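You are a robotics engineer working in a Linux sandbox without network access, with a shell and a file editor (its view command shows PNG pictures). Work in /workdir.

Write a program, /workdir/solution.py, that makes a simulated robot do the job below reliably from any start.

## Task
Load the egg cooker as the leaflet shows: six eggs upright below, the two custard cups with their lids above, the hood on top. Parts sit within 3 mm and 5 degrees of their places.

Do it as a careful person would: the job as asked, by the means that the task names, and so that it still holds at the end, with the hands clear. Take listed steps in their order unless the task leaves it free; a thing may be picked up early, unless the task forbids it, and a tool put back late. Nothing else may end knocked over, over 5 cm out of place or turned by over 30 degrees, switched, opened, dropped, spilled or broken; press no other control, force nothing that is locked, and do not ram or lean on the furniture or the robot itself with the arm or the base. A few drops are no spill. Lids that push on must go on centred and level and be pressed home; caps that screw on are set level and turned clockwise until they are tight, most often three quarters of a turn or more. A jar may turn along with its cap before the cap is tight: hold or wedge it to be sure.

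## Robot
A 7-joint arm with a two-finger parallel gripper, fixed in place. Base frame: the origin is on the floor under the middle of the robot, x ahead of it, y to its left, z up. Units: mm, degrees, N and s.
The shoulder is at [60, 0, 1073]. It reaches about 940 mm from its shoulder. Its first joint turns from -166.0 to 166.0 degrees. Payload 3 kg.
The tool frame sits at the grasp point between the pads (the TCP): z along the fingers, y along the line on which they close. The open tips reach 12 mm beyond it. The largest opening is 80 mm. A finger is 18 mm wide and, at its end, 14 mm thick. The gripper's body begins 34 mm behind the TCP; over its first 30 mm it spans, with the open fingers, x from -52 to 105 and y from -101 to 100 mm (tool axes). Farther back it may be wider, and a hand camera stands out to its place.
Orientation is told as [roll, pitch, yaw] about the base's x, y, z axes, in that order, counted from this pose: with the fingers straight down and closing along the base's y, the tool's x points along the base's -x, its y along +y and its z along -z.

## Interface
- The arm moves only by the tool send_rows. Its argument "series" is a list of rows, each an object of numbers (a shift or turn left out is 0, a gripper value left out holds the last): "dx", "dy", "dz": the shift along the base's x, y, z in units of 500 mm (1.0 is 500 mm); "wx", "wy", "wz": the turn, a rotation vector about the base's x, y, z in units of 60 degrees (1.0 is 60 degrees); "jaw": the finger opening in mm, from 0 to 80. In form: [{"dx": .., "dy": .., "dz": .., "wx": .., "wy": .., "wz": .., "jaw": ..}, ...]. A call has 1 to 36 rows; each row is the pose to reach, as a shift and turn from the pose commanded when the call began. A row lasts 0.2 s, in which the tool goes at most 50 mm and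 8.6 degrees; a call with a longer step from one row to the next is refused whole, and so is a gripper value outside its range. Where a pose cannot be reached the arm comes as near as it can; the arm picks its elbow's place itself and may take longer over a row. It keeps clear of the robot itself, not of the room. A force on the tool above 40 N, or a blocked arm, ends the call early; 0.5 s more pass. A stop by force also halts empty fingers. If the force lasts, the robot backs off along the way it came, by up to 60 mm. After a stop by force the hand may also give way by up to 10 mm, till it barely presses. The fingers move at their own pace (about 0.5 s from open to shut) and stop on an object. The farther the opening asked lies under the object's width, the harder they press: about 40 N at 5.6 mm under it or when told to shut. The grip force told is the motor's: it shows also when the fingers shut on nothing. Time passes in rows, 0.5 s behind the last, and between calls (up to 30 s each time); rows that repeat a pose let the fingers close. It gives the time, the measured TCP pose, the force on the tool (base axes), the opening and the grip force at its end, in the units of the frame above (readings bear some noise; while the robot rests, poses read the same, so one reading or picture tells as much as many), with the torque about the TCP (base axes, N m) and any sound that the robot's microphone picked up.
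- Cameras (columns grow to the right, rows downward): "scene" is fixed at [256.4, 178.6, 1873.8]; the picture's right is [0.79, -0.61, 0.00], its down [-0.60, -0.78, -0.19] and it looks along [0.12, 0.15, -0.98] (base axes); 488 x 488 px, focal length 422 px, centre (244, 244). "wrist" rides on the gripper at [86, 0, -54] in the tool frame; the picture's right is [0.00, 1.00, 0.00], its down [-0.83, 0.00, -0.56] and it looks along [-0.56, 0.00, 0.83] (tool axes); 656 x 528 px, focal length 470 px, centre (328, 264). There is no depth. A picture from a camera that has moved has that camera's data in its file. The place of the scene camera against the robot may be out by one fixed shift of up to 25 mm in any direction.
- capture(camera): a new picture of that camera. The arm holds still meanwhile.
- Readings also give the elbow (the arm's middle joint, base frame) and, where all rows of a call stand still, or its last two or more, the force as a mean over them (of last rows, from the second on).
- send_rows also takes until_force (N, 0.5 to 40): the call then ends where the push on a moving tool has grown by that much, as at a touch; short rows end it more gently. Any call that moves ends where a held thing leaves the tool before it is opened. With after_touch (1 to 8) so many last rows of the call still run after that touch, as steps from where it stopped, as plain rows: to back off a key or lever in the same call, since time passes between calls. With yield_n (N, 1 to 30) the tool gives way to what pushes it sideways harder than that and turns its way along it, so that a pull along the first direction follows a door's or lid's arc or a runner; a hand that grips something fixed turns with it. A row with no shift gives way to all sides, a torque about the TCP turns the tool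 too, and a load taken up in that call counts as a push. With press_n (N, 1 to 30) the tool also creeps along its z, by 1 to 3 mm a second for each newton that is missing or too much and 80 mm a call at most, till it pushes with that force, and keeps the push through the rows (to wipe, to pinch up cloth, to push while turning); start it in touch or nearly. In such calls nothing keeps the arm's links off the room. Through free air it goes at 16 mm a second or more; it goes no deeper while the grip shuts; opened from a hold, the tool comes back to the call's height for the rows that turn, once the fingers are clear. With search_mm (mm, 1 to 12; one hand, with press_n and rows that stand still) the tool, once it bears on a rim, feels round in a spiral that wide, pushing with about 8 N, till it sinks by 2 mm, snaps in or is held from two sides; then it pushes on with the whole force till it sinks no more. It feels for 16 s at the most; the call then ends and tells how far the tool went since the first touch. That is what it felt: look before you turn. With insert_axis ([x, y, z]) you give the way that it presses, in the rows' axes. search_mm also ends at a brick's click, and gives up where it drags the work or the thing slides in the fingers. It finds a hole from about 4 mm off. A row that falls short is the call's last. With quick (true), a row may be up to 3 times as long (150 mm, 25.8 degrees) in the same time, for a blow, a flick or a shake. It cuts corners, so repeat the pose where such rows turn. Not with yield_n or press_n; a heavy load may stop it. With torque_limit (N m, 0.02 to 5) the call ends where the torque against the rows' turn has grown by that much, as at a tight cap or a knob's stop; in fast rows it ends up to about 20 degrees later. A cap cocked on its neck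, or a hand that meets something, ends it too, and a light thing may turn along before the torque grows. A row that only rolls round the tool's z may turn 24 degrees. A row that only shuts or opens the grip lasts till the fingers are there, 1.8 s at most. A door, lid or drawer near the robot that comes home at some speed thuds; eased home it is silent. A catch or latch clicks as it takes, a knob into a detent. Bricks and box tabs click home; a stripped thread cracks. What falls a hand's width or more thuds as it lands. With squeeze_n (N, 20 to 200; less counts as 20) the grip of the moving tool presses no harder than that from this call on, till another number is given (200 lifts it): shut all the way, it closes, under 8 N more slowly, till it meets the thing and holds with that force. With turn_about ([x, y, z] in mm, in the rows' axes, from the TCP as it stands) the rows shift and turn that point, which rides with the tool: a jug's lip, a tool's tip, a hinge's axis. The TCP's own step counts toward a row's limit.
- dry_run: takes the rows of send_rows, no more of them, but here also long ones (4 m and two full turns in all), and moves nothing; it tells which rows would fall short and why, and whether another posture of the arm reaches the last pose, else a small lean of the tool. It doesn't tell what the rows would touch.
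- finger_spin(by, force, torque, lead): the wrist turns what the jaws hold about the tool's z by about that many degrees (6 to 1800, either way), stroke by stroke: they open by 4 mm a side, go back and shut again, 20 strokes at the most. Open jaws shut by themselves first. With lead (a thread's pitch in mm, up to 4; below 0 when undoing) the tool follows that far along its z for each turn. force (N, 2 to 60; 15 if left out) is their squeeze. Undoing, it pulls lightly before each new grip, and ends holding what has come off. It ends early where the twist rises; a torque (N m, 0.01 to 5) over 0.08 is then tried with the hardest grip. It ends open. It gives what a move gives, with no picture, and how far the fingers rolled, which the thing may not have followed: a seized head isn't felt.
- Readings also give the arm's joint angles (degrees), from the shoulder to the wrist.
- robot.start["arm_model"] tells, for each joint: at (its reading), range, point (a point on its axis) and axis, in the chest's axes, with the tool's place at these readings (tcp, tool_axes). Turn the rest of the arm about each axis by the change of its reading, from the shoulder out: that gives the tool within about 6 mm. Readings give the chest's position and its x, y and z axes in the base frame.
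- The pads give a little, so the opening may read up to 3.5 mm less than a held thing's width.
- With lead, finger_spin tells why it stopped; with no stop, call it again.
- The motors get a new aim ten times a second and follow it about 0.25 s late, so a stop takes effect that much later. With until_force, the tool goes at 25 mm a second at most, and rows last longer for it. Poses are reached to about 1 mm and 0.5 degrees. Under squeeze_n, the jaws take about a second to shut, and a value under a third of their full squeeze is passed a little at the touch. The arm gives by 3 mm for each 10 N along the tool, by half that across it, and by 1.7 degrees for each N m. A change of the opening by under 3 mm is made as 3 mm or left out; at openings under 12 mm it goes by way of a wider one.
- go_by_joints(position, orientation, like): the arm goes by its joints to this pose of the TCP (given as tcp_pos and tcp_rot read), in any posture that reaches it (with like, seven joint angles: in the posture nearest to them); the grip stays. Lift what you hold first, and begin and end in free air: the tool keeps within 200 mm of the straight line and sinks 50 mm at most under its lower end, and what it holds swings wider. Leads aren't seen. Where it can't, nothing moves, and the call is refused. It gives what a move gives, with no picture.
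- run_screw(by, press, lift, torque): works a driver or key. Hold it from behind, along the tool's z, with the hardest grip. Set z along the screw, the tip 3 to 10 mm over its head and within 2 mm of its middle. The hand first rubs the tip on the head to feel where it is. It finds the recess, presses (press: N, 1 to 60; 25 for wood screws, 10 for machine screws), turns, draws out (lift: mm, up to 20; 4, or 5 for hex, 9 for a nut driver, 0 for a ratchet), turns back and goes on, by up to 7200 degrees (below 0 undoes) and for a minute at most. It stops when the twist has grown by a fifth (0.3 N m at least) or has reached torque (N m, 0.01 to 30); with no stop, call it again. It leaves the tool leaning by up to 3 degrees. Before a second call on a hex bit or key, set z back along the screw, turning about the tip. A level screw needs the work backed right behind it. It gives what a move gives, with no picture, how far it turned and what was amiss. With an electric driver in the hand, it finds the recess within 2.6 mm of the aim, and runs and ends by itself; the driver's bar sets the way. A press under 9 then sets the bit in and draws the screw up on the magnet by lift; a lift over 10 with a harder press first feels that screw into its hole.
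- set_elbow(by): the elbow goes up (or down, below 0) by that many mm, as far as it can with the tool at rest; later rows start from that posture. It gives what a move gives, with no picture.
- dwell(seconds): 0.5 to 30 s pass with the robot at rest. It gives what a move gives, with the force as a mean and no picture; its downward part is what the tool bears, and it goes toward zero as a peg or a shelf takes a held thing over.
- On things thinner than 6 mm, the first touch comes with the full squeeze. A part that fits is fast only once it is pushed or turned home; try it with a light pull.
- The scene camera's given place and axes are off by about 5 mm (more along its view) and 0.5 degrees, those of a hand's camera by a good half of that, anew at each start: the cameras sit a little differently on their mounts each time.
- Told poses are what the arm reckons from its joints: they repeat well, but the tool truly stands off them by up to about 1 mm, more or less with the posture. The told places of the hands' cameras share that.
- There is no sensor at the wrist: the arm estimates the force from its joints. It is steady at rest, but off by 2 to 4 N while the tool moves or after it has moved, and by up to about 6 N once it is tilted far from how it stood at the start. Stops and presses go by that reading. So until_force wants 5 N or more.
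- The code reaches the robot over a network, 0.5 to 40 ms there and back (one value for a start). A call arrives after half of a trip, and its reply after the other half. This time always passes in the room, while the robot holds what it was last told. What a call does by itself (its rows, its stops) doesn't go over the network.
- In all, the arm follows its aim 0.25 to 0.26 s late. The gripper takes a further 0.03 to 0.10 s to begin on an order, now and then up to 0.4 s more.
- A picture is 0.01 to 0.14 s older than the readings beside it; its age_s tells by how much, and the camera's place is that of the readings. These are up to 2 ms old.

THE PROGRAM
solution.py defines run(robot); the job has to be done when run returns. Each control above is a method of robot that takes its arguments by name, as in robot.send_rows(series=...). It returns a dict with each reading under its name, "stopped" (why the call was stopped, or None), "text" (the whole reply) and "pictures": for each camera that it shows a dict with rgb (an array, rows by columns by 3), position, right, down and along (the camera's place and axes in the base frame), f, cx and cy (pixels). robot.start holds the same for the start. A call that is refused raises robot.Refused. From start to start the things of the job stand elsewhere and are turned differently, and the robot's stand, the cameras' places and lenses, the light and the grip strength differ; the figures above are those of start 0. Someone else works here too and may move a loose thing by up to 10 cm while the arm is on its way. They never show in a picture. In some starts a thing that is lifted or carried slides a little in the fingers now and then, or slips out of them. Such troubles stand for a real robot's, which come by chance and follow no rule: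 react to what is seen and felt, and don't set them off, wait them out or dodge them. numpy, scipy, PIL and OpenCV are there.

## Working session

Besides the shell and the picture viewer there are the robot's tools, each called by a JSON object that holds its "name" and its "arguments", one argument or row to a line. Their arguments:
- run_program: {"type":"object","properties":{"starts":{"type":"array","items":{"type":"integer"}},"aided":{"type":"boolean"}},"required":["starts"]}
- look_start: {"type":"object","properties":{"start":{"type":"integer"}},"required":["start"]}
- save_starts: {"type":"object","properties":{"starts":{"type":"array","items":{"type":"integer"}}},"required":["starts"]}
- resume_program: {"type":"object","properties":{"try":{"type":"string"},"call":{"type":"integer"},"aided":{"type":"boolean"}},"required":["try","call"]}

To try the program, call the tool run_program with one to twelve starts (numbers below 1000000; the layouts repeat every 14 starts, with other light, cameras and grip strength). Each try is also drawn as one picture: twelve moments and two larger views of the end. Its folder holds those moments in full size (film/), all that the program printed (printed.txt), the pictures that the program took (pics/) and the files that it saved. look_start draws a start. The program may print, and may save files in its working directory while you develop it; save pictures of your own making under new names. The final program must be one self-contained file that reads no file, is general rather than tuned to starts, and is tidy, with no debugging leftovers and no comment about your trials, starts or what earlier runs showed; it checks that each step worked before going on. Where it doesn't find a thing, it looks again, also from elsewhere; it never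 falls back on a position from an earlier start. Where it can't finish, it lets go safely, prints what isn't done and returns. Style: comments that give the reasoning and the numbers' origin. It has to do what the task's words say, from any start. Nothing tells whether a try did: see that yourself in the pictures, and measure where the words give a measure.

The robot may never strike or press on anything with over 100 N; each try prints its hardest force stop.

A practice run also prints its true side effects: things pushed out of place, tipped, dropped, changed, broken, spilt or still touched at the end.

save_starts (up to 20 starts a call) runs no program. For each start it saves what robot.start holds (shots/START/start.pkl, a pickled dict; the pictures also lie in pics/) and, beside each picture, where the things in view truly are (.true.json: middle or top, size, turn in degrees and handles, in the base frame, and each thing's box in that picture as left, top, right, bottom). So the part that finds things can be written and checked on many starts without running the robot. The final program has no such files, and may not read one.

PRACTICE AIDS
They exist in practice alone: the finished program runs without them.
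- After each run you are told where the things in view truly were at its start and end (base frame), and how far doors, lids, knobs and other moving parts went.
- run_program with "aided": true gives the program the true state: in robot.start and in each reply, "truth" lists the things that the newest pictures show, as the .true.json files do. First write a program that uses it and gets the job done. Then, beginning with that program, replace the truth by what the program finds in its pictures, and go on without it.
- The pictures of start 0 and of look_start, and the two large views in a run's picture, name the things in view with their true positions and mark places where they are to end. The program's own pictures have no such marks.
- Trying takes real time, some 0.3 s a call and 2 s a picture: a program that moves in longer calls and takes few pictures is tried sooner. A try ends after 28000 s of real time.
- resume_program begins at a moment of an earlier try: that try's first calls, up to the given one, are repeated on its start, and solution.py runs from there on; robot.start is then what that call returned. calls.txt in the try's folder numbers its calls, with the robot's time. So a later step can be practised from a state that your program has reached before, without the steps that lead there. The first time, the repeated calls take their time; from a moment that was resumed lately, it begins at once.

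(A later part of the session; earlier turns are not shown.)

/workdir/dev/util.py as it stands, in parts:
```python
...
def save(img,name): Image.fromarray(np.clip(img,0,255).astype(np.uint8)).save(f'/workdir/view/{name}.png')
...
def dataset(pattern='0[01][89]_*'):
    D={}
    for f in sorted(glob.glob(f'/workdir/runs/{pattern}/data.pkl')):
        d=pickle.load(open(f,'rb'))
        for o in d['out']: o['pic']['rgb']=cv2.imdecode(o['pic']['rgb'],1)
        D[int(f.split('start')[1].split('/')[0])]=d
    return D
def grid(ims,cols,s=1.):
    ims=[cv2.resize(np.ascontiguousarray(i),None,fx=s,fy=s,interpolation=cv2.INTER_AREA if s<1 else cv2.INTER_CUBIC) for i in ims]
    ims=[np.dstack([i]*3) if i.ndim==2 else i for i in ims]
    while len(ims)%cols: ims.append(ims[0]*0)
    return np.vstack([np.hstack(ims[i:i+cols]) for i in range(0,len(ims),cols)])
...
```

```bash
cd /workdir; ls; ls src dev runs view; wc -l src/* dev/*.py; cat src/p1_base.py
```

```text
dev
pics
runs
shots
solution.py
src
start0
view
dev:
armlib.py
c1.py
cal004.npy
exp_data.py
k1.py
lib.py
m1.py
m2.py
m3.py
m4.py
m5.py
m6.py
mont.py
show.py
t1.py
util.py

runs:
002_start1
003_start0
004_start0
005_start1
006_start4
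007_start4
008_start1
008_start12
008_start13
008_start2
008_start3
008_start4
008_start7
009_start17
009_start19
009_start20
009_start22
009_start23
009_start24
009_start25
009_start27

src:
p1_base.py
p2_parts.py
p3_view.py
p5_arm.py

view:
a.png
b.png
c.png
  109 src/p1_base.py
  146 src/p2_parts.py
  245 src/p3_view.py
  156 src/p5_arm.py
   32 dev/armlib.py
   21 dev/c1.py
   39 dev/exp_data.py
   15 dev/k1.py
   25 dev/lib.py
   68 dev/m1.py
   28 dev/m2.py
   54 dev/m3.py
   17 dev/m4.py
   37 dev/m5.py
   21 dev/m6.py
   14 dev/mont.py
   11 dev/show.py
    7 dev/t1.py
   24 dev/util.py
 1069 total
"""Loads the egg cooker in the leaflet's order: rack, six eggs, collar, shelf, two cups, two lids, hood.

Everything is found with the hand camera, by fitting the parts' outlines to its pictures.  Each part
is looked at just before it is gripped, measured again in the fingers just before it is set down,
and checked in its place afterwards.  Lengths are in mm and angles in degrees.
"""
import copy
import itertools
from dataclasses import dataclass, field
from functools import cached_property

import cv2
import numpy as np
from scipy.optimize import least_squares
from scipy.spatial.transform import Rotation


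class Trouble(Exception):
    """A step went wrong; the caller looks again and tries anew."""


# ----------------------------------------------------------------------------------------------
# Poses (4 x 4 matrices)
# ----------------------------------------------------------------------------------------------

UP = np.array([0.0, 0.0, 1.0])
FINGERS_DOWN = np.diag([-1.0, 1.0, -1.0])  # the tool's axes at roll = pitch = yaw = 0


def pose(place=(0, 0, 0), axes=np.eye(3)):
    frame = np.eye(4)
    frame[:3, :3], frame[:3, 3] = axes, place
    return frame


def spin(vector):
    """The rotation matrix of a rotation vector."""
    return cv2.Rodrigues(np.radians(np.array(vector, float)))[0]


def spin_of(axes):
    return Rotation.from_matrix(axes).as_rotvec(degrees=True)


def flat(x=0.0, y=0.0, z=0.0, yaw=0.0):
    return pose((x, y, z), spin((0, 0, yaw)))


def raised(frame, by):
    return flat(z=by) @ frame


def apply(frame, points):
    return np.asarray(points, float) @ frame[:3, :3].T + frame[:3, 3]


def inverse(frame):
    return pose(-frame[:3, 3] @ frame[:3, :3], frame[:3, :3].T)


def unit(vectors):
    return vectors / np.maximum(np.linalg.norm(vectors, axis=-1, keepdims=True), 1e-9)


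def distance(a, b):
    return float(np.linalg.norm(a[:3, 3] - b[:3, 3]))


def angle(a, b):
    return float(np.degrees(np.arccos(np.clip(a @ b, -1, 1))))


def tilt(frame):
    return angle(frame[:3, 2], UP)


def heading(vector):
    return float(np.degrees(np.arctan2(vector[1], vector[0])))


def wrap(degrees, period=360.0):
    return (degrees + period / 2) % period - period / 2


def swing(a, b):
    """The shortest rotation that takes direction a to direction b."""
    return spin(unit(np.cross(a, b)) * angle(a, b))


def tool_at(place, yaw, pitch=0.0):
    """A tool pose.  The camera looks toward `yaw`; a positive pitch lifts the camera's side."""
    return pose(place, spin((0, 0, yaw)) @ spin((0, pitch, 0)) @ FINGERS_DOWN)


def stance_of(tool):
    """A tool pose as [x, y, z, yaw, lean about x, lean about y], with the lean in the yawed frame.

    Paths are straight in these six numbers, so what is upright at both ends stays upright between.
    """
    turn = tool[:3, :3] @ FINGERS_DOWN
    lean = swing(UP, turn[:, 2])
    level = lean.T @ turn
    return np.r_[tool[:3, 3], heading(level[:, 0]), (spin_of(lean) @ level)[:2]]


def pose_of(stance):
    return pose(stance[:3], spin((0, 0, stance[3])) @ spin((stance[4], stance[5], 0)) @ FINGERS_DOWN)
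```

```bash
cd /workdir; cat src/p2_parts.py src/p3_view.py
```

```text
# ----------------------------------------------------------------------------------------------
# The parts.  Each one's frame sits in the middle of its underside, with x along its long side.
# The sizes were taken off the parts with the hand camera.
# ----------------------------------------------------------------------------------------------

CAMERA_MOUNT = pose((86, 0, -54), spin(spin_of(np.array([[0, 1, 0], [-0.827, 0, -0.5623], [-0.5623, 0, 0.827]]).T)))
# A finger seen from the camera's side, as (out from the pad's face, along the tool).
FINGER_OUTLINE = ((-3, 13.5), (15.5, 13.5), (-3, -10), (28, -30), (3, -45), (28, -45))

PLATE = 4.0  # thickness of the rack and the shelf
RACK_HOLES = [(x, y) for x in (0, -62, 62) for y in (31, -31)]  # the egg tray has the same pattern
HOLE_RADIUS = 18.0
EGG_RADIUS, EGG_WAIST, EGG_LENGTH = 21.5, 25.0, 56.0  # the waist is the widest level

MIDDLE = dict(cooker=55.0, rack=PLATE, shelf=PLATE, egg=EGG_WAIST, cup=36.0, lid=7.0, collar=45.0, hood=60.0,
              hole=0.0, leaflet=0.0)


@dataclass
class Edge:
    """Points on an outline.  Each normal stands square to the line of sight and points off the material."""
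    points: np.ndarray
    normals: np.ndarray
    channel: str
    smear: float = 1.5  # pixels along the outline to average over


def rectangle(half_x, half_y, corner=4.0, spacing=6.0):
    """Points on the straight stretches of a rectangle's sides, and their outward directions."""
    points, outward = [], []
    for axis, length, offset in ((0, half_x, half_y), (1, half_y, half_x)):
        along = np.linspace(corner - length, length - corner, int(2 * (length - corner) / spacing) + 1)
        for side in (-1, 1):
            normal = np.eye(3)[1 - axis] * side
            points.append(np.outer(along, np.eye(3)[axis]) + offset * normal)
            outward.append(np.tile(normal, (len(along), 1)))
    return np.vstack(points), np.vstack(outward)


def circles(middles, radius, count):
    turns = np.arange(count) * 2 * np.pi / count
    outward = np.column_stack([np.cos(turns), np.sin(turns), np.zeros(count)])
    points = [outward * radius + (x, y, 0) for x, y in middles]
    return np.vstack(points), np.tile(outward, (len(middles), 1))


def level_edge(eye, curve, z, channel, outside=1, facing=None, smear=1.5):
    """A level curve as an edge.  `outside` is 1 if the material lies within the curve, else -1.

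    `facing` keeps the stretches where the camera stands outward (True) or inward (False) of it.
    """
    points, outward = curve[0] + (0, 0, z), curve[1]
    keep = slice(None) if facing is None else (((eye - points) * outward).sum(axis=1) > 0) == facing
    points, outward = points[keep], outward[keep]
    normals = unit(np.cross(np.cross(UP, outward), eye - points)) * outside
    return Edge(points, normals, channel, smear)


def round_silhouette(eye, profile, channel, count=72):
    """The outline of a convex turned body with this (radius, height) profile."""
    sight = unit(np.array([0, 0, profile[:, 1].mean()]) - eye)
    across = circles([(0, 0)], 1, count)[1] @ swing(UP, -sight).T
    normals = across
    for _ in range(3):
        sideways = np.hypot(normals[:, 0], normals[:, 1])
        radius, height = profile[(np.column_stack([sideways, normals[:, 2]]) @ profile.T).argmax(axis=1)].T
        points = np.column_stack([unit(normals[:, :2]) * radius[:, None], height])
        slope = ((points - eye) * across).sum(axis=1) / ((points - eye) @ sight)
        normals = unit(across - slope[:, None] * sight)
    return Edge(points, normals, channel)


def grip_silhouette(eye, half_x, half_y, foot, top, rounding):
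    """The outline of a green tab or handle: a box with rounded edges."""
    middle = np.array([0, 0, (foot + top) / 2])
    half = np.array([half_x, half_y, (top - foot) / 2]) - rounding
    points, normals = [], []
    for axis, one, other in itertools.product(range(3), (-1, 1), (-1, 1)):
        first, second = np.eye(3)[axis - 1] * one, np.eye(3)[axis - 2] * other
        corner = middle + (first + second) * half
        if ((eye - corner) @ first) * ((eye - corner) @ second) < 0 and half[axis] > 4 and (first + second)[2] >= 0:
            line = corner + np.outer(np.linspace(-0.85, 0.85, int(half[axis] / 1.5)) * half[axis], np.eye(3)[axis])
            normal = unit(np.cross(np.eye(3)[axis], eye - corner))
            normal *= np.sign(normal @ (first + second))
            points.append(line + rounding * normal)
            normals.append(np.tile(normal, (len(line), 1)))
    return Edge(np.vstack(points + [np.zeros((0, 3))]), np.vstack(normals + [np.zeros((0, 3))]), "green")


def plate_edges(eye, curve, outside):
    """The top edge of a plate, left out where the plate's side shows next to it and blurs it."""
    edge = level_edge(eye, curve, PLATE, "white", outside)
    sight = eye - edge.points
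    side_shown = PLATE * outside * (sight * curve[1]).sum(axis=1) / (sight ** 2).sum(axis=1)
    keep = side_shown < 0.002  # about a pixel
    return Edge(edge.points[keep], edge.normals[keep], "white")


def egg_profile(taper=0.11):
    turns = np.linspace(0, np.pi, 361)
    radius = np.sin(turns) * (1 + taper * np.cos(turns))
    return np.column_stack([radius * EGG_RADIUS / radius.max(), (1 - np.cos(turns)) * EGG_LENGTH / 2])


EGG_PROFILE = egg_profile()
CUP_PROFILE = np.array([(23.0, 0.0), (28.0, 18.0), (28.0, 40.0)])
LID_PROFILE = np.array([(28.5, 6.0), (28.5, 8.0)])


def cooker_outline(eye):
    return [level_edge(eye, rectangle(102, 70, 14), 52, "green", -1, facing=False),
            level_edge(eye, rectangle(107, 75, 14), 60, "green", facing=False),
            level_edge(eye, rectangle(107, 75, 14), 52, "green", facing=True)]


def rack_outline(eye):
    return [plate_edges(eye, rectangle(95, 63), 1), plate_edges(eye, circles(RACK_HOLES, HOLE_RADIUS, 20), -1),
            grip_silhouette(eye, 15, 3, PLATE, 42, 1.5)]


def shelf_outline(eye):
    vents = [(x, y) for x in (-80, -26, 26, 80) for y in (-44, 44)]
    return [plate_edges(eye, rectangle(97, 65), 1), plate_edges(eye, circles(vents, 5, 10), -1),
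            grip_silhouette(eye, 14, 3, PLATE, 36, 1.5)]


def collar_outline(eye):
    outer = rectangle(101, 69, 12)
    return [level_edge(eye, outer, 63, "glass", facing=False, smear=6), level_edge(eye, outer, 0, "glass", facing=True, smear=6)]


def hood_outline(eye):
    outer = rectangle(97, 65, 12)
    return [level_edge(eye, outer, 71, "glass", facing=False, smear=6), level_edge(eye, outer, 0, "glass", facing=True, smear=6),
            grip_silhouette(eye, 25, 6, 71, 91, 3)]


OUTLINES = dict(
    cooker=cooker_outline, rack=rack_outline, shelf=shelf_outline, collar=collar_outline, hood=hood_outline,
    egg=lambda eye: [round_silhouette(eye, EGG_PROFILE, "shell", 96)],
    cup=lambda eye: [round_silhouette(eye, CUP_PROFILE, "blue")],
    lid=lambda eye: [round_silhouette(eye, LID_PROFILE, "blue")],
    hole=lambda eye: [level_edge(eye, circles([(0, 0)], HOLE_RADIUS, 36), 0, "dark")],
)


# ----------------------------------------------------------------------------------------------
# Pictures, and fitting outlines to them
# ----------------------------------------------------------------------------------------------

@dataclass
class Eye:
    """What all pictures of the hand camera share: the error of its mount and its colour cast."""
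    fix: np.ndarray = field(default_factory=pose)
    cast: np.ndarray = field(default_factory=lambda: np.zeros(2))  # in warmth and hue


def told_camera(picture):
    axes = np.column_stack([picture["right"], picture["down"], picture["along"]])
    return pose(picture["position"], spin(spin_of(axes)))


class View:
    """One picture, with its colours split into channels that each make one material stand out.

    The channels are logarithms of colour ratios, so shade and exposure drop out of them.  Against
    white plastic, wood and egg shell have a warmth of 0.5, custard 0.9 and the blue glaze -0.65.
    The hue is what is left of green once warmth is taken out: 0 for white, grey and wood, 0.45 for
    the green plastic, 0.23 for custard and -0.04 for egg shell.
    """

    def __init__(self, picture, gap, eye):
        self.told, self.gap, self.eye = told_camera(picture), gap, eye
        self.focal = picture["f"]
        self.middle = np.array([picture["cx"], picture["cy"]]) - 0.5
        self.rgb = cv2.GaussianBlur(picture["rgb"].astype(np.float32), (0, 0), 0.6)
        self.size = np.array(self.rgb.shape[1::-1])

    def riding(self):
        """The same picture in the tool's frame, for things that are held."""
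        other = copy.copy(self)
        other.told = CAMERA_MOUNT
        return other

    @property
    def camera(self):
        return self.told @ self.eye.fix

    def project(self, points, camera=None):
        """Pixels and depths."""
        local = apply(inverse(self.camera if camera is None else camera), points)
        depth = np.maximum(local[..., 2], 1e-3)
        return local[..., :2] / depth[..., None] * self.focal + self.middle, depth

    def on_level(self, pixels, z):
        """Where the rays through these pixels meet the height z."""
        pixels = (np.asarray(pixels, float) - self.middle) / self.focal
        rays = np.concatenate([pixels, np.ones_like(pixels[..., :1])], axis=-1) @ self.camera[:3, :3].T
        return self.camera[:3, 3] + rays * (z - self.camera[2, 3]) / np.minimum(rays[..., 2:], -1e-3)

    def sample(self, image, pixels):
        pixels = np.asarray(pixels, np.float32)
        grid = pixels.reshape(-1, pixels.shape[-2], 2)
        return cv2.remap(image, grid, None, cv2.INTER_LINEAR).reshape(pixels.shape[:-1])

    def shows(self, points):
        """Which of these points lie in the picture and not behind a finger."""
        pixels, _ = self.project(np.atleast_2d(points))
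        return self.sample(self.open, np.clip(pixels, -1, self.size)) > 0.99

    @cached_property
    def open(self):
        """1 where the picture shows the room, 0 on the fingers and on the picture's border."""
        mask = np.zeros(self.rgb.shape[:2], np.uint8)
        mask[3:-3, 3:-3] = 1
        for side in (-1, 1):
            corners = [(x, side * (self.gap / 2 + y), z) for x in (-11, 11) for y, z in FINGER_OUTLINE]
            pixels, _ = self.project(corners, CAMERA_MOUNT @ self.eye.fix)
            cv2.fillConvexPoly(mask, cv2.convexHull(pixels.astype(np.int32)), 0)
        return mask.astype(np.float32)

    @cached_property
    def ratios(self):
        red, green, blue = np.log(self.rgb + 2).transpose(2, 0, 1)
        return red - blue, green - red + 0.42 * (red - blue)

    @property
    def warmth(self):
        return self.ratios[0] - np.float32(self.eye.cast[0])

    @property
    def hue(self):
        return self.ratios[1] - np.float32(self.eye.cast[1])

    # Each of the following rises by about 1 from the surroundings to the material named.

    @cached_property
    def white(self):
        return self.rgb[..., 2] / np.float32(0.6 * np.percentile(self.rgb[::4, ::4, 2], 98))

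    @cached_property
    def dark(self):
        return -cv2.GaussianBlur(np.log(self.rgb.mean(axis=2) + 2), (0, 0), 0.6) / 0.6

    @cached_property
    def green(self):
        return np.clip((self.hue - 0.6 * np.maximum(self.warmth - 0.5, 0)) / 0.4, 0, 1.2)

    @cached_property
    def blue(self):
        return np.clip(-self.warmth / 0.45, -0.15, 1)

    @cached_property
    def custard(self):
        return np.clip(np.minimum(self.warmth / 0.7, self.hue / 0.15), 0, 1)

    @cached_property
    def shell(self):
        hue = cv2.GaussianBlur(self.hue, (0, 0), 1.0)
        return np.clip(np.minimum(self.warmth / 0.4, (0.005 - hue) / 0.035), 0, 1)

    @cached_property
    def glass(self):
        """The clear parts grey the wood behind them, and add a trace of green to the board."""
        on_wood = np.clip(self.warmth / 0.3, 0, 1)
        return (1 - on_wood) * self.hue / 0.03 - np.clip(self.warmth, 0.1, None) / 0.12


@dataclass
class Marks:
    """The edges found in one picture: for each, a point of the part and its line in the picture."""
    points: np.ndarray
    lines: np.ndarray  # (a, b, c): a camera point (x, y, z) is (a x + b y) / z + c pixels off the line
    weights: np.ndarray
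    sought: int

    def misses(self, part_in_camera):
        local = apply(part_in_camera, self.points)
        return (self.lines * local).sum(axis=1) / local[:, 2]


def find_edges(view, edge, frame, reach):
    """Searches across one outline of a part, up to `reach` mm either way, for a drop in its channel."""
    points = apply(frame, edge.points)
    shown = view.shows(points)
    pixels, depth = view.project(points[shown])
    if not len(pixels):
        return Marks(np.zeros((0, 3)), np.zeros((0, 3)), np.zeros(0), 0)
    across = unit((edge.normals[shown] @ frame[:3, :3].T @ view.camera[:3, :3])[:, :2])
    span = float(np.clip(reach * view.focal / np.median(depth), 2.0, 45.0))
    offsets = np.arange(-np.ceil(span) - 2, np.ceil(span) + 2.1, 0.5)
    spots = pixels[:, None] + offsets[:, None] * across[:, None]
    along = across[:, None, ::-1] * (1, -1)
    image = getattr(view, edge.channel)
    profile = np.mean([view.sample(image, spots + shift * along)
                       for shift in np.arange(-edge.smear, edge.smear + 0.1, 1.5)], axis=0)
    free = view.sample(view.open, spots) > 0.99
    # The drop over 3 pixels spans the blur of the softest lens.
    drop = (profile[:, :-6] - profile[:, 6:]) * (free[:, :-6] & free[:, 6:])
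    before, here, after = drop[:, :-2], drop[:, 1:-1], drop[:, 2:]
    offsets = offsets[4:-4]
    peak = (here >= before) & (here >= after) & (before != 0) & (after != 0)
    merit = np.where(peak, np.minimum(here, 0.8) * np.exp(-0.5 * (offsets / span) ** 2), 0)
    best = (np.arange(len(pixels)), merit.argmax(axis=1))
    before, here, after = before[best], here[best], after[best]
    offset = offsets[best[1]] + 0.25 * (after - before) / np.maximum(2 * here - before - after, 1e-3)
    good = (merit[best] > 0) & (here > 0.18)
    found = pixels + offset[:, None] * across
    lines = np.column_stack([view.focal * across, ((view.middle - found) * across).sum(axis=1)])
    return Marks(edge.points[shown][good], lines[good], np.minimum(here[good] / 0.6, 1), len(pixels))


def measure(view, kind, frame, reach):
    eye = apply(inverse(frame), view.camera[:3, 3])
    parts = [find_edges(view, edge, frame, reach) for edge in OUTLINES[kind](eye) if len(edge.points)]
    return Marks(*(np.concatenate([getattr(part, name) for part in parts]) for name in ("points", "lines", "weights")),
                 sum(part.sought for part in parts))


@dataclass
class Fit:
    pose: np.ndarray
    agree: np.ndarray  # per view: how many points of the outline have an edge within a pixel or so
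    sought: np.ndarray  # per view: how many are in the picture

    @property
    def score(self):
        return self.agree.sum() / max(self.sought.sum(), 25)


def fit(kind, guess, views, reach, doubt):
    """The pose of a part that lays its outline on the pictures' edges.

    `reach` is how far off the guess may be, and `doubt` how firmly it is held where the pictures
    say little: mm along, then degrees about, the axes of the frame that the views are in.  Each
    view may slip by 0.3 mm, as the arm's told pose errs a little differently from place to place.
    """
    frame, pivot = guess.copy(), (0, 0, MIDDLE[kind])
    stiffness = np.r_[1 / np.asarray(doubt[:3], float), 1 / np.radians(doubt[3:]), np.full(2 * len(views), 1 / 0.3)]
    slips = np.zeros((len(views), 2))
    for span in [reach, *(span for span in (12.0, 8.0, 5.0, 3.0, 2.0) if span <= reach), 1.2, 1.2]:
        found = [measure(view, kind, frame, span) for view in views]
        for _ in range(4):
            middle = apply(frame, pivot)
            drift = np.r_[middle - apply(guess, pivot), np.radians(spin_of(frame[:3, :3] @ guess[:3, :3].T)),
                          slips.ravel()]
            system, pull, agree = np.diag(stiffness ** 2), -stiffness ** 2 * drift, []
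            for index, (view, marks) in enumerate(zip(views, found)):
                points = apply(frame, marks.points)
                depth = view.project(points)[1]
                slope = marks.lines / depth[:, None]
                miss = marks.misses(inverse(view.camera) @ frame) + slope[:, :2] @ slips[index]
                rows = np.zeros((len(miss), len(stiffness)))
                rows[:, :3] = slope @ view.camera[:3, :3].T
                rows[:, 3:6] = np.cross(points - middle, rows[:, :3])
                rows[:, 6 + 2 * index:8 + 2 * index] = slope[:, :2]
                scale = np.maximum(0.3 * span * view.focal / depth, 0.6)
                weights = marks.weights / (1 + (miss / scale) ** 2) ** 2
                system += rows.T @ (rows * weights[:, None])
                pull -= rows.T @ (weights * miss)
                agree.append((np.abs(miss) < np.maximum(0.5 * view.focal / depth, 1.2)).sum())
            change = np.linalg.solve(system, pull)
            turn = spin(np.degrees(change[3:6]))
            frame = pose(middle + change[:3] - turn @ middle, turn) @ frame
            slips += change[6:].reshape(-1, 2)
    return Fit(frame, np.array(agree), np.array([marks.sought for marks in found]))


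def calibrate(eye, things, views):
    """Finds the error of the camera's mount from things that were seen from several sides."""
    def moved(frame, change):
        return frame @ pose(change[:3], spin(change[3:]))

    for reach in (6.0, 4.0, 2.0, 1.2):
        found = [(view, index, measure(view, thing.kind, thing.pose, reach))
                 for view in views for index, thing in enumerate(things)]

        def misses(values):
            fix, frames = moved(pose(), values[:6]), [moved(t.pose, v) for t, v in zip(things, values[6:].reshape(-1, 6))]
            prior = values[:6] / (4.0, 4.0, 4.0, 0.4, 0.4, 0.4)  # the size of the error that the maker names
            return np.concatenate([prior] + [marks.misses(inverse(view.told @ fix) @ frames[index])
                                             for view, index, marks in found])

        start = np.r_[eye.fix[:3, 3], spin_of(eye.fix[:3, :3]), np.zeros(6 * len(things))]
        result = least_squares(misses, start, loss="cauchy", f_scale=0.4 * reach, diff_step=None, max_nfev=25)
        eye.fix = moved(pose(), result.x[:6])
        for thing, change in zip(things, result.x[6:].reshape(-1, 6)):
            thing.pose = moved(thing.pose, change)
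    return float(np.median(np.abs(result.fun)))
```

```bash
cd /workdir; cat src/p5_arm.py dev/lib.py dev/util.py dev/t1.py dev/exp_data.py
```

```text
# ----------------------------------------------------------------------------------------------
# The arm
# ----------------------------------------------------------------------------------------------

class Kinematics:
    """The arm's joints, from the model that the robot gives, to foresee what is in reach."""

    JOINT_MARGIN = 4.0  # the robot's own choice of elbow differs a little from the one made here
    FULL_STRETCH = 713.0  # shoulder to wrist; the links add up to 719, where the arm locks straight

    def __init__(self, start):
        model = start["arm_model"]
        chest = pose(start["chest position"], np.array(start["chest axes"]).T)
        self.zero = np.array(model["at"])
        self.low, self.high = np.array(model["range"]).T
        self.points = apply(chest, model["point"])
        self.axes = unit(np.array(model["axis"]) @ chest[:3, :3].T)
        self.tool = chest @ pose(model["tcp"], spin(spin_of(np.array(model["tool_axes"]).T)))
        self.shoulder = self.points[0]

    def forward(self, joints):
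        """The tool's pose, and a point and the direction of each joint's axis."""
        frame, points, axes = np.eye(4), [], []
        for point, axis, turn in zip(self.points, self.axes, joints - self.zero):
            points.append(apply(frame, point))
            axes.append(frame[:3, :3] @ axis)
            rotation = spin(axis * turn)
            frame = frame @ pose(point - rotation @ point, rotation)
        return frame @ self.tool, np.array(points), np.array(axes)

    def may_reach(self, tool):
        """A quick test: the wrist lies 207 mm behind the TCP and up to 88 mm beside that line."""
        offset = apply(tool, (0, 0, -207)) - self.shoulder
        along = offset @ tool[:3, 2]
        return np.hypot(along, np.sqrt(offset @ offset - along ** 2) - 88) < self.FULL_STRETCH

    def step(self, joints, goal):
        """The joints that reach a pose close by with the least motion, or None."""
        lever = 300.0  # weighs a turn (in radians) against a shift
        for _ in range(12):
            tool, points, axes = self.forward(joints)
            turn = cv2.Rodrigues(goal[:3, :3] @ tool[:3, :3].T)[0].ravel()
            miss = np.r_[goal[:3, 3] - tool[:3, 3], lever * turn]
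            if np.linalg.norm(miss) < 1.0:
                inside = np.minimum(joints - self.low, self.high - joints).min() > self.JOINT_MARGIN
                return joints if inside else None
            jacobian = np.hstack([np.cross(axes, tool[:3, 3] - points), lever * axes]).T
            damped = jacobian @ jacobian.T + 8.0 ** 2 * np.eye(6)
            joints = joints + np.degrees(jacobian.T @ np.linalg.solve(damped, miss))
        return None

    def follow(self, joints, stances):
        """The joints at the end of a path, or None where it leaves the arm's range."""
        for tool in sample_path(stances, 70.0, 15.0):
            joints = self.step(joints, tool) if self.may_reach(tool) else None
            if joints is None:
                return None
        return joints


def leg_length(a, b, step, turn):
    return max(np.linalg.norm((b - a)[:3]) / step, np.linalg.norm((b - a)[3:]) / turn)


def sample_path(stances, step, turn):
    for a, b in zip(stances, stances[1:]):
        count = max(1, int(np.ceil(leg_length(a, b, step, turn))))
        for share in np.arange(1, count + 1) / count:
            yield pose_of(a + share * (b - a))


class Arm:
    """Sends rows to the robot and keeps its last readings."""

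    STEP, TURN = 45.0, 7.5  # per row; the interface allows 50 mm and 8.6 degrees
    ROWS = 35  # per call, which leaves one row to come to rest in

    def __init__(self, robot):
        self.robot = robot
        self.kinematics = Kinematics(robot.start)
        self.read(robot.start)

    def read(self, reply):
        turn = Rotation.from_euler("xyz", reply["tcp_rot"], degrees=True).as_matrix()
        self.tool = pose(reply["tcp_pos"], turn @ FINGERS_DOWN)
        self.joints = np.array(reply["joint angles"])
        self.gap = reply["finger_gap"]
        self.force = np.array(reply["force"])
        self.stopped = reply["stopped"]

    @property
    def stance(self):
        return stance_of(self.tool)

    def send(self, poses, **options):
        """One call through these poses.  Rows count from the measured pose, which also takes out
        the small lag that friction leaves after each move."""
        jaw = {"jaw": float(options.pop("jaw"))} if "jaw" in options else {}
        rows = []
        for goal in poses:
            shift = (goal[:3, 3] - self.tool[:3, 3]) / 500
            turn = spin_of(goal[:3, :3] @ self.tool[:3, :3].T) / 60
            rows.append(dict(zip(("dx", "dy", "dz", "wx", "wy", "wz"), map(float, np.r_[shift, turn])), **jaw))
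        self.read(self.robot.send_rows(series=rows, **options))

    def eased_legs(self, stances, pace):
        """The path as lists of row poses.  Each starts and ends gently, and turns by 90 degrees at
        most, so that the rows' rotation vectors stay well under half a turn."""
        for a, b in zip(stances, stances[1:]):
            length = leg_length(a, b, self.STEP * pace, self.TURN * pace)
            pieces = int(np.ceil(max(length / (self.ROWS - 4), np.linalg.norm((b - a)[3:]) / 90)))
            for piece in range(pieces):
                for count in itertools.count(1):
                    middles = np.arange(count) + 0.5
                    speeds = np.minimum(1, np.minimum(middles, count - middles) / 2.5)
                    if speeds.sum() >= length / pieces:
                        break
                shares = (piece + np.cumsum(speeds) / speeds.sum()) / pieces
                yield [pose_of(a + share * (b - a)) for share in shares]

    def go(self, stances, pace=1.0, **options):
        """Moves through free air along a path that begins at the present stance."""
        calls = []
        for leg in self.eased_legs(stances, pace):
            turned = calls and np.linalg.norm(spin_of(leg[-1][:3, :3] @ calls[-1][0][:3, :3].T))
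            if calls and len(calls[-1]) + len(leg) <= self.ROWS and turned < 100:
                calls[-1] += leg
            else:
                calls.append(leg)
        for poses in calls:
            self.send(poses + poses[-1:], **options)
            if self.stopped:
                raise Trouble(f"the arm was stopped: {self.stopped}")
            if distance(self.tool, poses[-1]) > 8:
                raise Trouble("the arm fell short of its aim")

    def line_to(self, goal):
        """The straight path to a pose close by."""
        start, end = self.stance, stance_of(goal)
        end[3] = start[3] + wrap(end[3] - start[3])
        return [start, end]

    def feel(self, goal, step, limit):
        """Creeps to a pose by `step` mm a row.  Tells whether it met `limit` newtons on the way."""
        poses = list(sample_path(self.line_to(goal), step, 1.5 * step))
        for first in range(0, len(poses), self.ROWS):
            batch = poses[first:first + self.ROWS]
            self.send(batch + batch[-1:], until_force=limit)
            if self.stopped:
                return True
        return False

    def set_gap(self, gap, **options):
        self.send([self.tool] * 2, jaw=gap, **options)


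import sys,os; sys.path.insert(0,'/workdir/dev')
from util import *
for _f in sorted(glob.glob('/workdir/src/p*.py')): exec(compile(open(_f).read(),_f,'exec'))
from types import SimpleNamespace as NS
KIND={'egg rack':'rack','egg':'egg','steam collar':'collar','cup shelf':'shelf','custard cup':'cup','cup lid':'lid','steam hood':'hood','egg cooker':'cooker'}
np.set_printoptions(precision=2,suppress=True,linewidth=200)
def truepose(t):
    return flat(t['centre'][0],t['centre'][1],t['centre'][2]-t['size'][2]/2,t['yaw'])
def draw(view,kind,frame,img=None,col=(255,0,255),S=1):
    img=np.clip(view.rgb,0,255).astype(np.uint8) if img is None else img
    for e in OUTLINES[kind](apply(inverse(frame),view.camera[:3,3])):
        if len(e.points):
            for p in view.project(apply(frame,e.points))[0]:
                if np.abs(p).max()<3000: cv2.circle(img,tuple(np.round((p+.5)*S-.5).astype(int)),0 if S<2 else 1,col,-1)
    return img
def setcast(eye,views):
    w=np.concatenate([v.ratios[0][::6,::6].ravel() for v in views]); h=np.concatenate([v.ratios[1][::6,::6].ravel() for v in views])
    m=(w>.42)&(w<.9)&(abs(h)<.1); eye.cast=np.array([np.median(w[m])-.5,np.median(h[m])])
def prep(s,d):
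    eye=Eye(); V=[View(o['pic'],o['gap'],eye) for o in d['out']]
    for v,o in zip(V,d['out']): v.tag=o['tag']
    setcast(eye,[v for v in V if v.tag=='fan'])
    ths=[NS(kind='cooker',pose=flat(*COOKER[s%14],748,-45)@flat(0,4))]+[NS(kind='shelf',pose=truepose(t)) for t in layout(s) if t['name']=='cup shelf']
    r=calibrate(eye,ths,[v for v in V if v.tag=='cal'])
    return eye,V,ths,r
import json,glob,numpy as np,cv2
from PIL import Image
def loadpic(run,n,cam='wrist'):
    f=glob.glob(f'/workdir/runs/{run}*/pics/{n:03d}_{cam}.png')[0]
    d=json.load(open(f[:-4]+'.json')); d={k:(np.array(v) if isinstance(v,list) else v) for k,v in d.items()}
    d['rgb']=np.array(Image.open(f).convert('RGB')); return d
def crop(img,x0,y0,x1,y1,s):
    return cv2.resize(img[y0:y1,x0:x1],None,fx=s,fy=s,interpolation=cv2.INTER_CUBIC)
def save(img,name): Image.fromarray(np.clip(img,0,255).astype(np.uint8)).save(f'/workdir/view/{name}.png')
import pickle
def dataset(pattern='0[01][89]_*'):
    D={}
    for f in sorted(glob.glob(f'/workdir/runs/{pattern}/data.pkl')):
        d=pickle.load(open(f,'rb'))
        for o in d['out']: o['pic']['rgb']=cv2.imdecode(o['pic']['rgb'],1)
        D[int(f.split('start')[1].split('/')[0])]=d
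    return D
def grid(ims,cols,s=1.):
    ims=[cv2.resize(np.ascontiguousarray(i),None,fx=s,fy=s,interpolation=cv2.INTER_AREA if s<1 else cv2.INTER_CUBIC) for i in ims]
    ims=[np.dstack([i]*3) if i.ndim==2 else i for i in ims]
    while len(ims)%cols: ims.append(ims[0]*0)
    return np.vstack([np.hstack(ims[i:i+cols]) for i in range(0,len(ims),cols)])
COOKER={0:(420,462),1:(420,392),2:(420,392),3:(561,462),4:(526,427),5:(561,462),6:(491,392),7:(455,356),8:(455,498),9:(491,533),10:(420,533),11:(455,427),12:(455,498),13:(526,569)}
def layout(s): return [t for t in json.load(open(f'/workdir/shots/{s%14}/pics/000_scene.true.json'))['things'] if t['name'] not in('egg cooker','black work board')]
from lib import *
import time
D=dataset()
for s,d in D.items():
    t0=time.time(); eye,V,ths,r=prep(s,d)
    c0=flat(*COOKER[s%14],748,-45)@flat(0,4)
    print(s,sum(v.tag=='cal' for v in V),'fix',eye.fix[:3,3],spin_of(eye.fix[:3,:3]),'res %.2f'%r,'cooker',ths[0].pose[:3,3]-c0[:3,3],spin_of(ths[0].pose[:3,:3]@c0[:3,:3].T),'shelf z %.2f'%ths[1].pose[2,3],'%.1fs'%(time.time()-t0))
import pickle
MOUNT=pose((86,0,-54),np.array([[0,1,0],[-.827,0,-.5623],[-.5623,0,.827]]).T)
def campose(target,dist,az,el):
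    T=tool_at((0,0,0),az,el-55.8); C=T@MOUNT
    return pose(np.array(target)-dist*C[:3,2]-C[:3,3],T[:3,:3])
def run(robot):
    a=Arm(robot); K=a.kinematics; out=[]
    def goto(T,zs=960):
        s=a.stance; e=stance_of(T); e[3]=s[3]+wrap(e[3]-s[3]); z=max(s[2],e[2],zs)
        for d in (0,360,-360):
            e2=e.copy(); e2[3]+=d
            path=[s,np.r_[s[:2],z,s[3:]],np.r_[e2[:2],z,e2[3:]],e2]
            if K.follow(a.joints,path) is not None:
                a.go(path); return True
        return False
    def snap(tag):
        r=robot.capture(camera='wrist'); out.append(dict(tag=tag,pic=r['pictures']['wrist'],tool=a.tool,gap=a.gap,truth=r['truth']))
    for az,rad,dist,el in [(a,530,520,84) if i%2==0 else (a,760,560,68) for i,a in enumerate(range(-8,105,14))]:
        d=np.array([np.cos(np.radians(az)),np.sin(np.radians(az)),0])
        if goto(campose(np.array([60,0,750])+rad*d,dist,az,el)): snap('fan')
        else: print('no fan',az)
    T={}
    for o in out:
        for t in o['truth']: T[(t['name'],tuple(t['centre']))]=t
    cs=[t['centre'] for t in T.values() if t['name']=='egg cooker']; sh=[t['centre'] for t in T.values() if t['name']=='cup shelf'][0]; ck=cs[0] if cs else np.array(sh)+[110,110,12]
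    for az,el,d in ((45,80,280),(-45,60,270),(135,60,270),(200,70,260),(45,45,260)):
        if goto(campose(np.array(ck)+[-25,-25,10],d,az,el)): snap('cal')
    ts=sorted(T.values(),key=lambda t:heading(np.array(t['centre'])-[60,0,0])); n=0
    for t in ts:
        if t['name'] in('egg cooker','black work board'): continue
        if t['name']=='egg' and not t['tilt']:
            n+=1
            if n>1: continue
        az=heading(np.array(t['centre'])-[60,0,0]); big=t['size'][0]>100
        for views in ([(az+s,e,330 if big else 260) for e in (75,65,55,45) for s in (-25,0)],[(az+s,e,260 if big else 170) for e in (55,45,40) for s in (50,30,10)]):
            for az2,el,d in views:
                if goto(campose(t['centre'],d,az2,el),900): snap((t['name'],t['centre'])); break
    for o in out: o['pic']['rgb']=cv2.imencode('.png',o['pic']['rgb'])[1]
    pickle.dump(dict(out=out,things=list(T.values())),open('data.pkl','wb'))
```

View /workdir/start0/pics/000_scene.png

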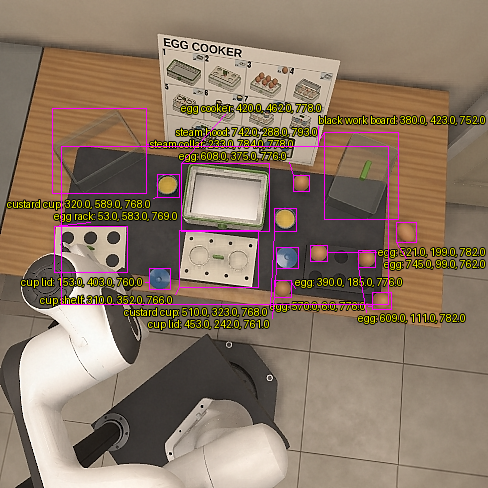

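```bash
cd /workdir/dev; nproc; free -g; python -c "
from lib import *
D=dataset()
d=D[12]
ims=[o['pic']['rgb'] for o in d['out'] if o['tag'] in('fan','cal')]
print(len(ims))
save(grid(ims,4,.62),'a')
"; cat ../shots/0/pics/000_scene.true.json | head -c 3000
```

```text
2
               total        used        free      shared  buff/cache   available
Mem:               3           0           3           0           0           3
Swap:              0           0           0
10
{"time_s": 0.0, "things": [{"name": "egg rack", "centre": [53.0, 583.0, 769.0], "size": [190.0, 126.0, 42.0], "yaw": 142.0, "tilt": 0, "foot_top_z": [748.0, 790.0], "box": [54, 226, 127, 272]}, {"name": "egg", "centre": [390.0, 185.0, 776.0], "size": [43.0, 43.0, 56.0], "yaw": 98.0, "tilt": 0, "foot_top_z": [748.0, 804.0], "box": [274, 280, 291, 297]}, {"name": "egg", "centre": [521.0, 199.0, 782.0], "size": [43.0, 43.0, 56.0], "yaw": -45.0, "tilt": 0, "foot_top_z": [754.0, 810.0], "box": [310, 245, 327, 261]}, {"name": "egg", "centre": [745.0, 99.0, 762.0], "size": [43.0, 43.0, 56.0], "yaw": -3.0, "tilt": 85, "foot_top_z": [733.0, 791.0], "box": [396, 222, 416, 242]}, {"name": "egg", "centre": [608.0, 375.0, 776.0], "size": [43.0, 43.0, 56.0], "yaw": 108.0, "tilt": 0, "foot_top_z": [748.0, 804.0], "box": [293, 175, 309, 191]}, {"name": "egg", "centre": [570.0, 6.0, 776.0], "size": [43.0, 43.0, 56.0], "yaw": 46.0, "tilt": 0, "foot_top_z": [748.0, 804.0], "box": [372, 292, 391, 309]}, {"name": "egg", "centre": [609.0, 111.0, 782.0], "size": [43.0, 43.0, 56.0], "yaw": -45.0, "tilt": 0, "foot_top_z": [754.0, 810.0], "box": [358, 250, 375, 267]}, {"name": "steam collar", "centre": [233.0, 784.0, 778.0], "size": [202.0, 138.0, 63.0], "yaw": 175.0, "tilt": 4, "foot_top_z": [740.0, 815.0], "box": [52, 108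, 146, 193]}, {"name": "cup shelf", "centre": [310.0, 352.0, 766.0], "size": [194.0, 130.0, 36.0], "yaw": -45.0, "tilt": 0, "foot_top_z": [748.0, 784.0], "box": [179, 230, 258, 287]}, {"name": "custard cup", "centre": [320.0, 589.0, 768.0], "size": [56.0, 56.0, 40.0], "yaw": -45.0, "tilt": 0, "foot_top_z": [748.0, 788.0], "box": [157, 174, 179, 197]}, {"name": "cup lid", "centre": [153.0, 403.0, 760.0], "size": [57.0, 57.0, 26.0], "yaw": -122.0, "tilt": 20, "foot_top_z": [736.0, 784.0], "box": [149, 268, 170, 289]}, {"name": "custard cup", "centre": [510.0, 323.0, 768.0], "size": [56.0, 56.0, 40.0], "yaw": -24.0, "tilt": 0, "foot_top_z": [748.0, 788.0], "box": [274, 208, 296, 231]}, {"name": "cup lid", "centre": [453.0, 242.0, 761.0], "size": [57.0, 57.0, 26.0], "yaw": 51.0, "tilt": 0, "foot_top_z": [748.0, 774.0], "box": [276, 247, 298, 268]}, {"name": "steam hood", "centre": [742.0, 288.0, 793.0], "size": [194.0, 130.0, 91.0], "yaw": 29.0, "tilt": 0, "foot_top_z": [748.0, 839.0], "box": [324, 132, 398, 219]}, {"name": "black work board", "centre": [380.0, 423.0, 752.0], "size": [870.0, 340.0, 25.0], "yaw": -45.0, "tilt": 0, "foot_top_z": [740.0, 765.0], "box": [61, 146, 388, 304]}, {"name": "egg cooker", "centre": [420.0, 462.0, 778.0], "size": [214.0, 158.0, 60.0], "yaw": -45.0, "tilt": 0, "foot_top_z": [748.0, 808.0], "box": [181, 163, 269, 231]}]}
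```

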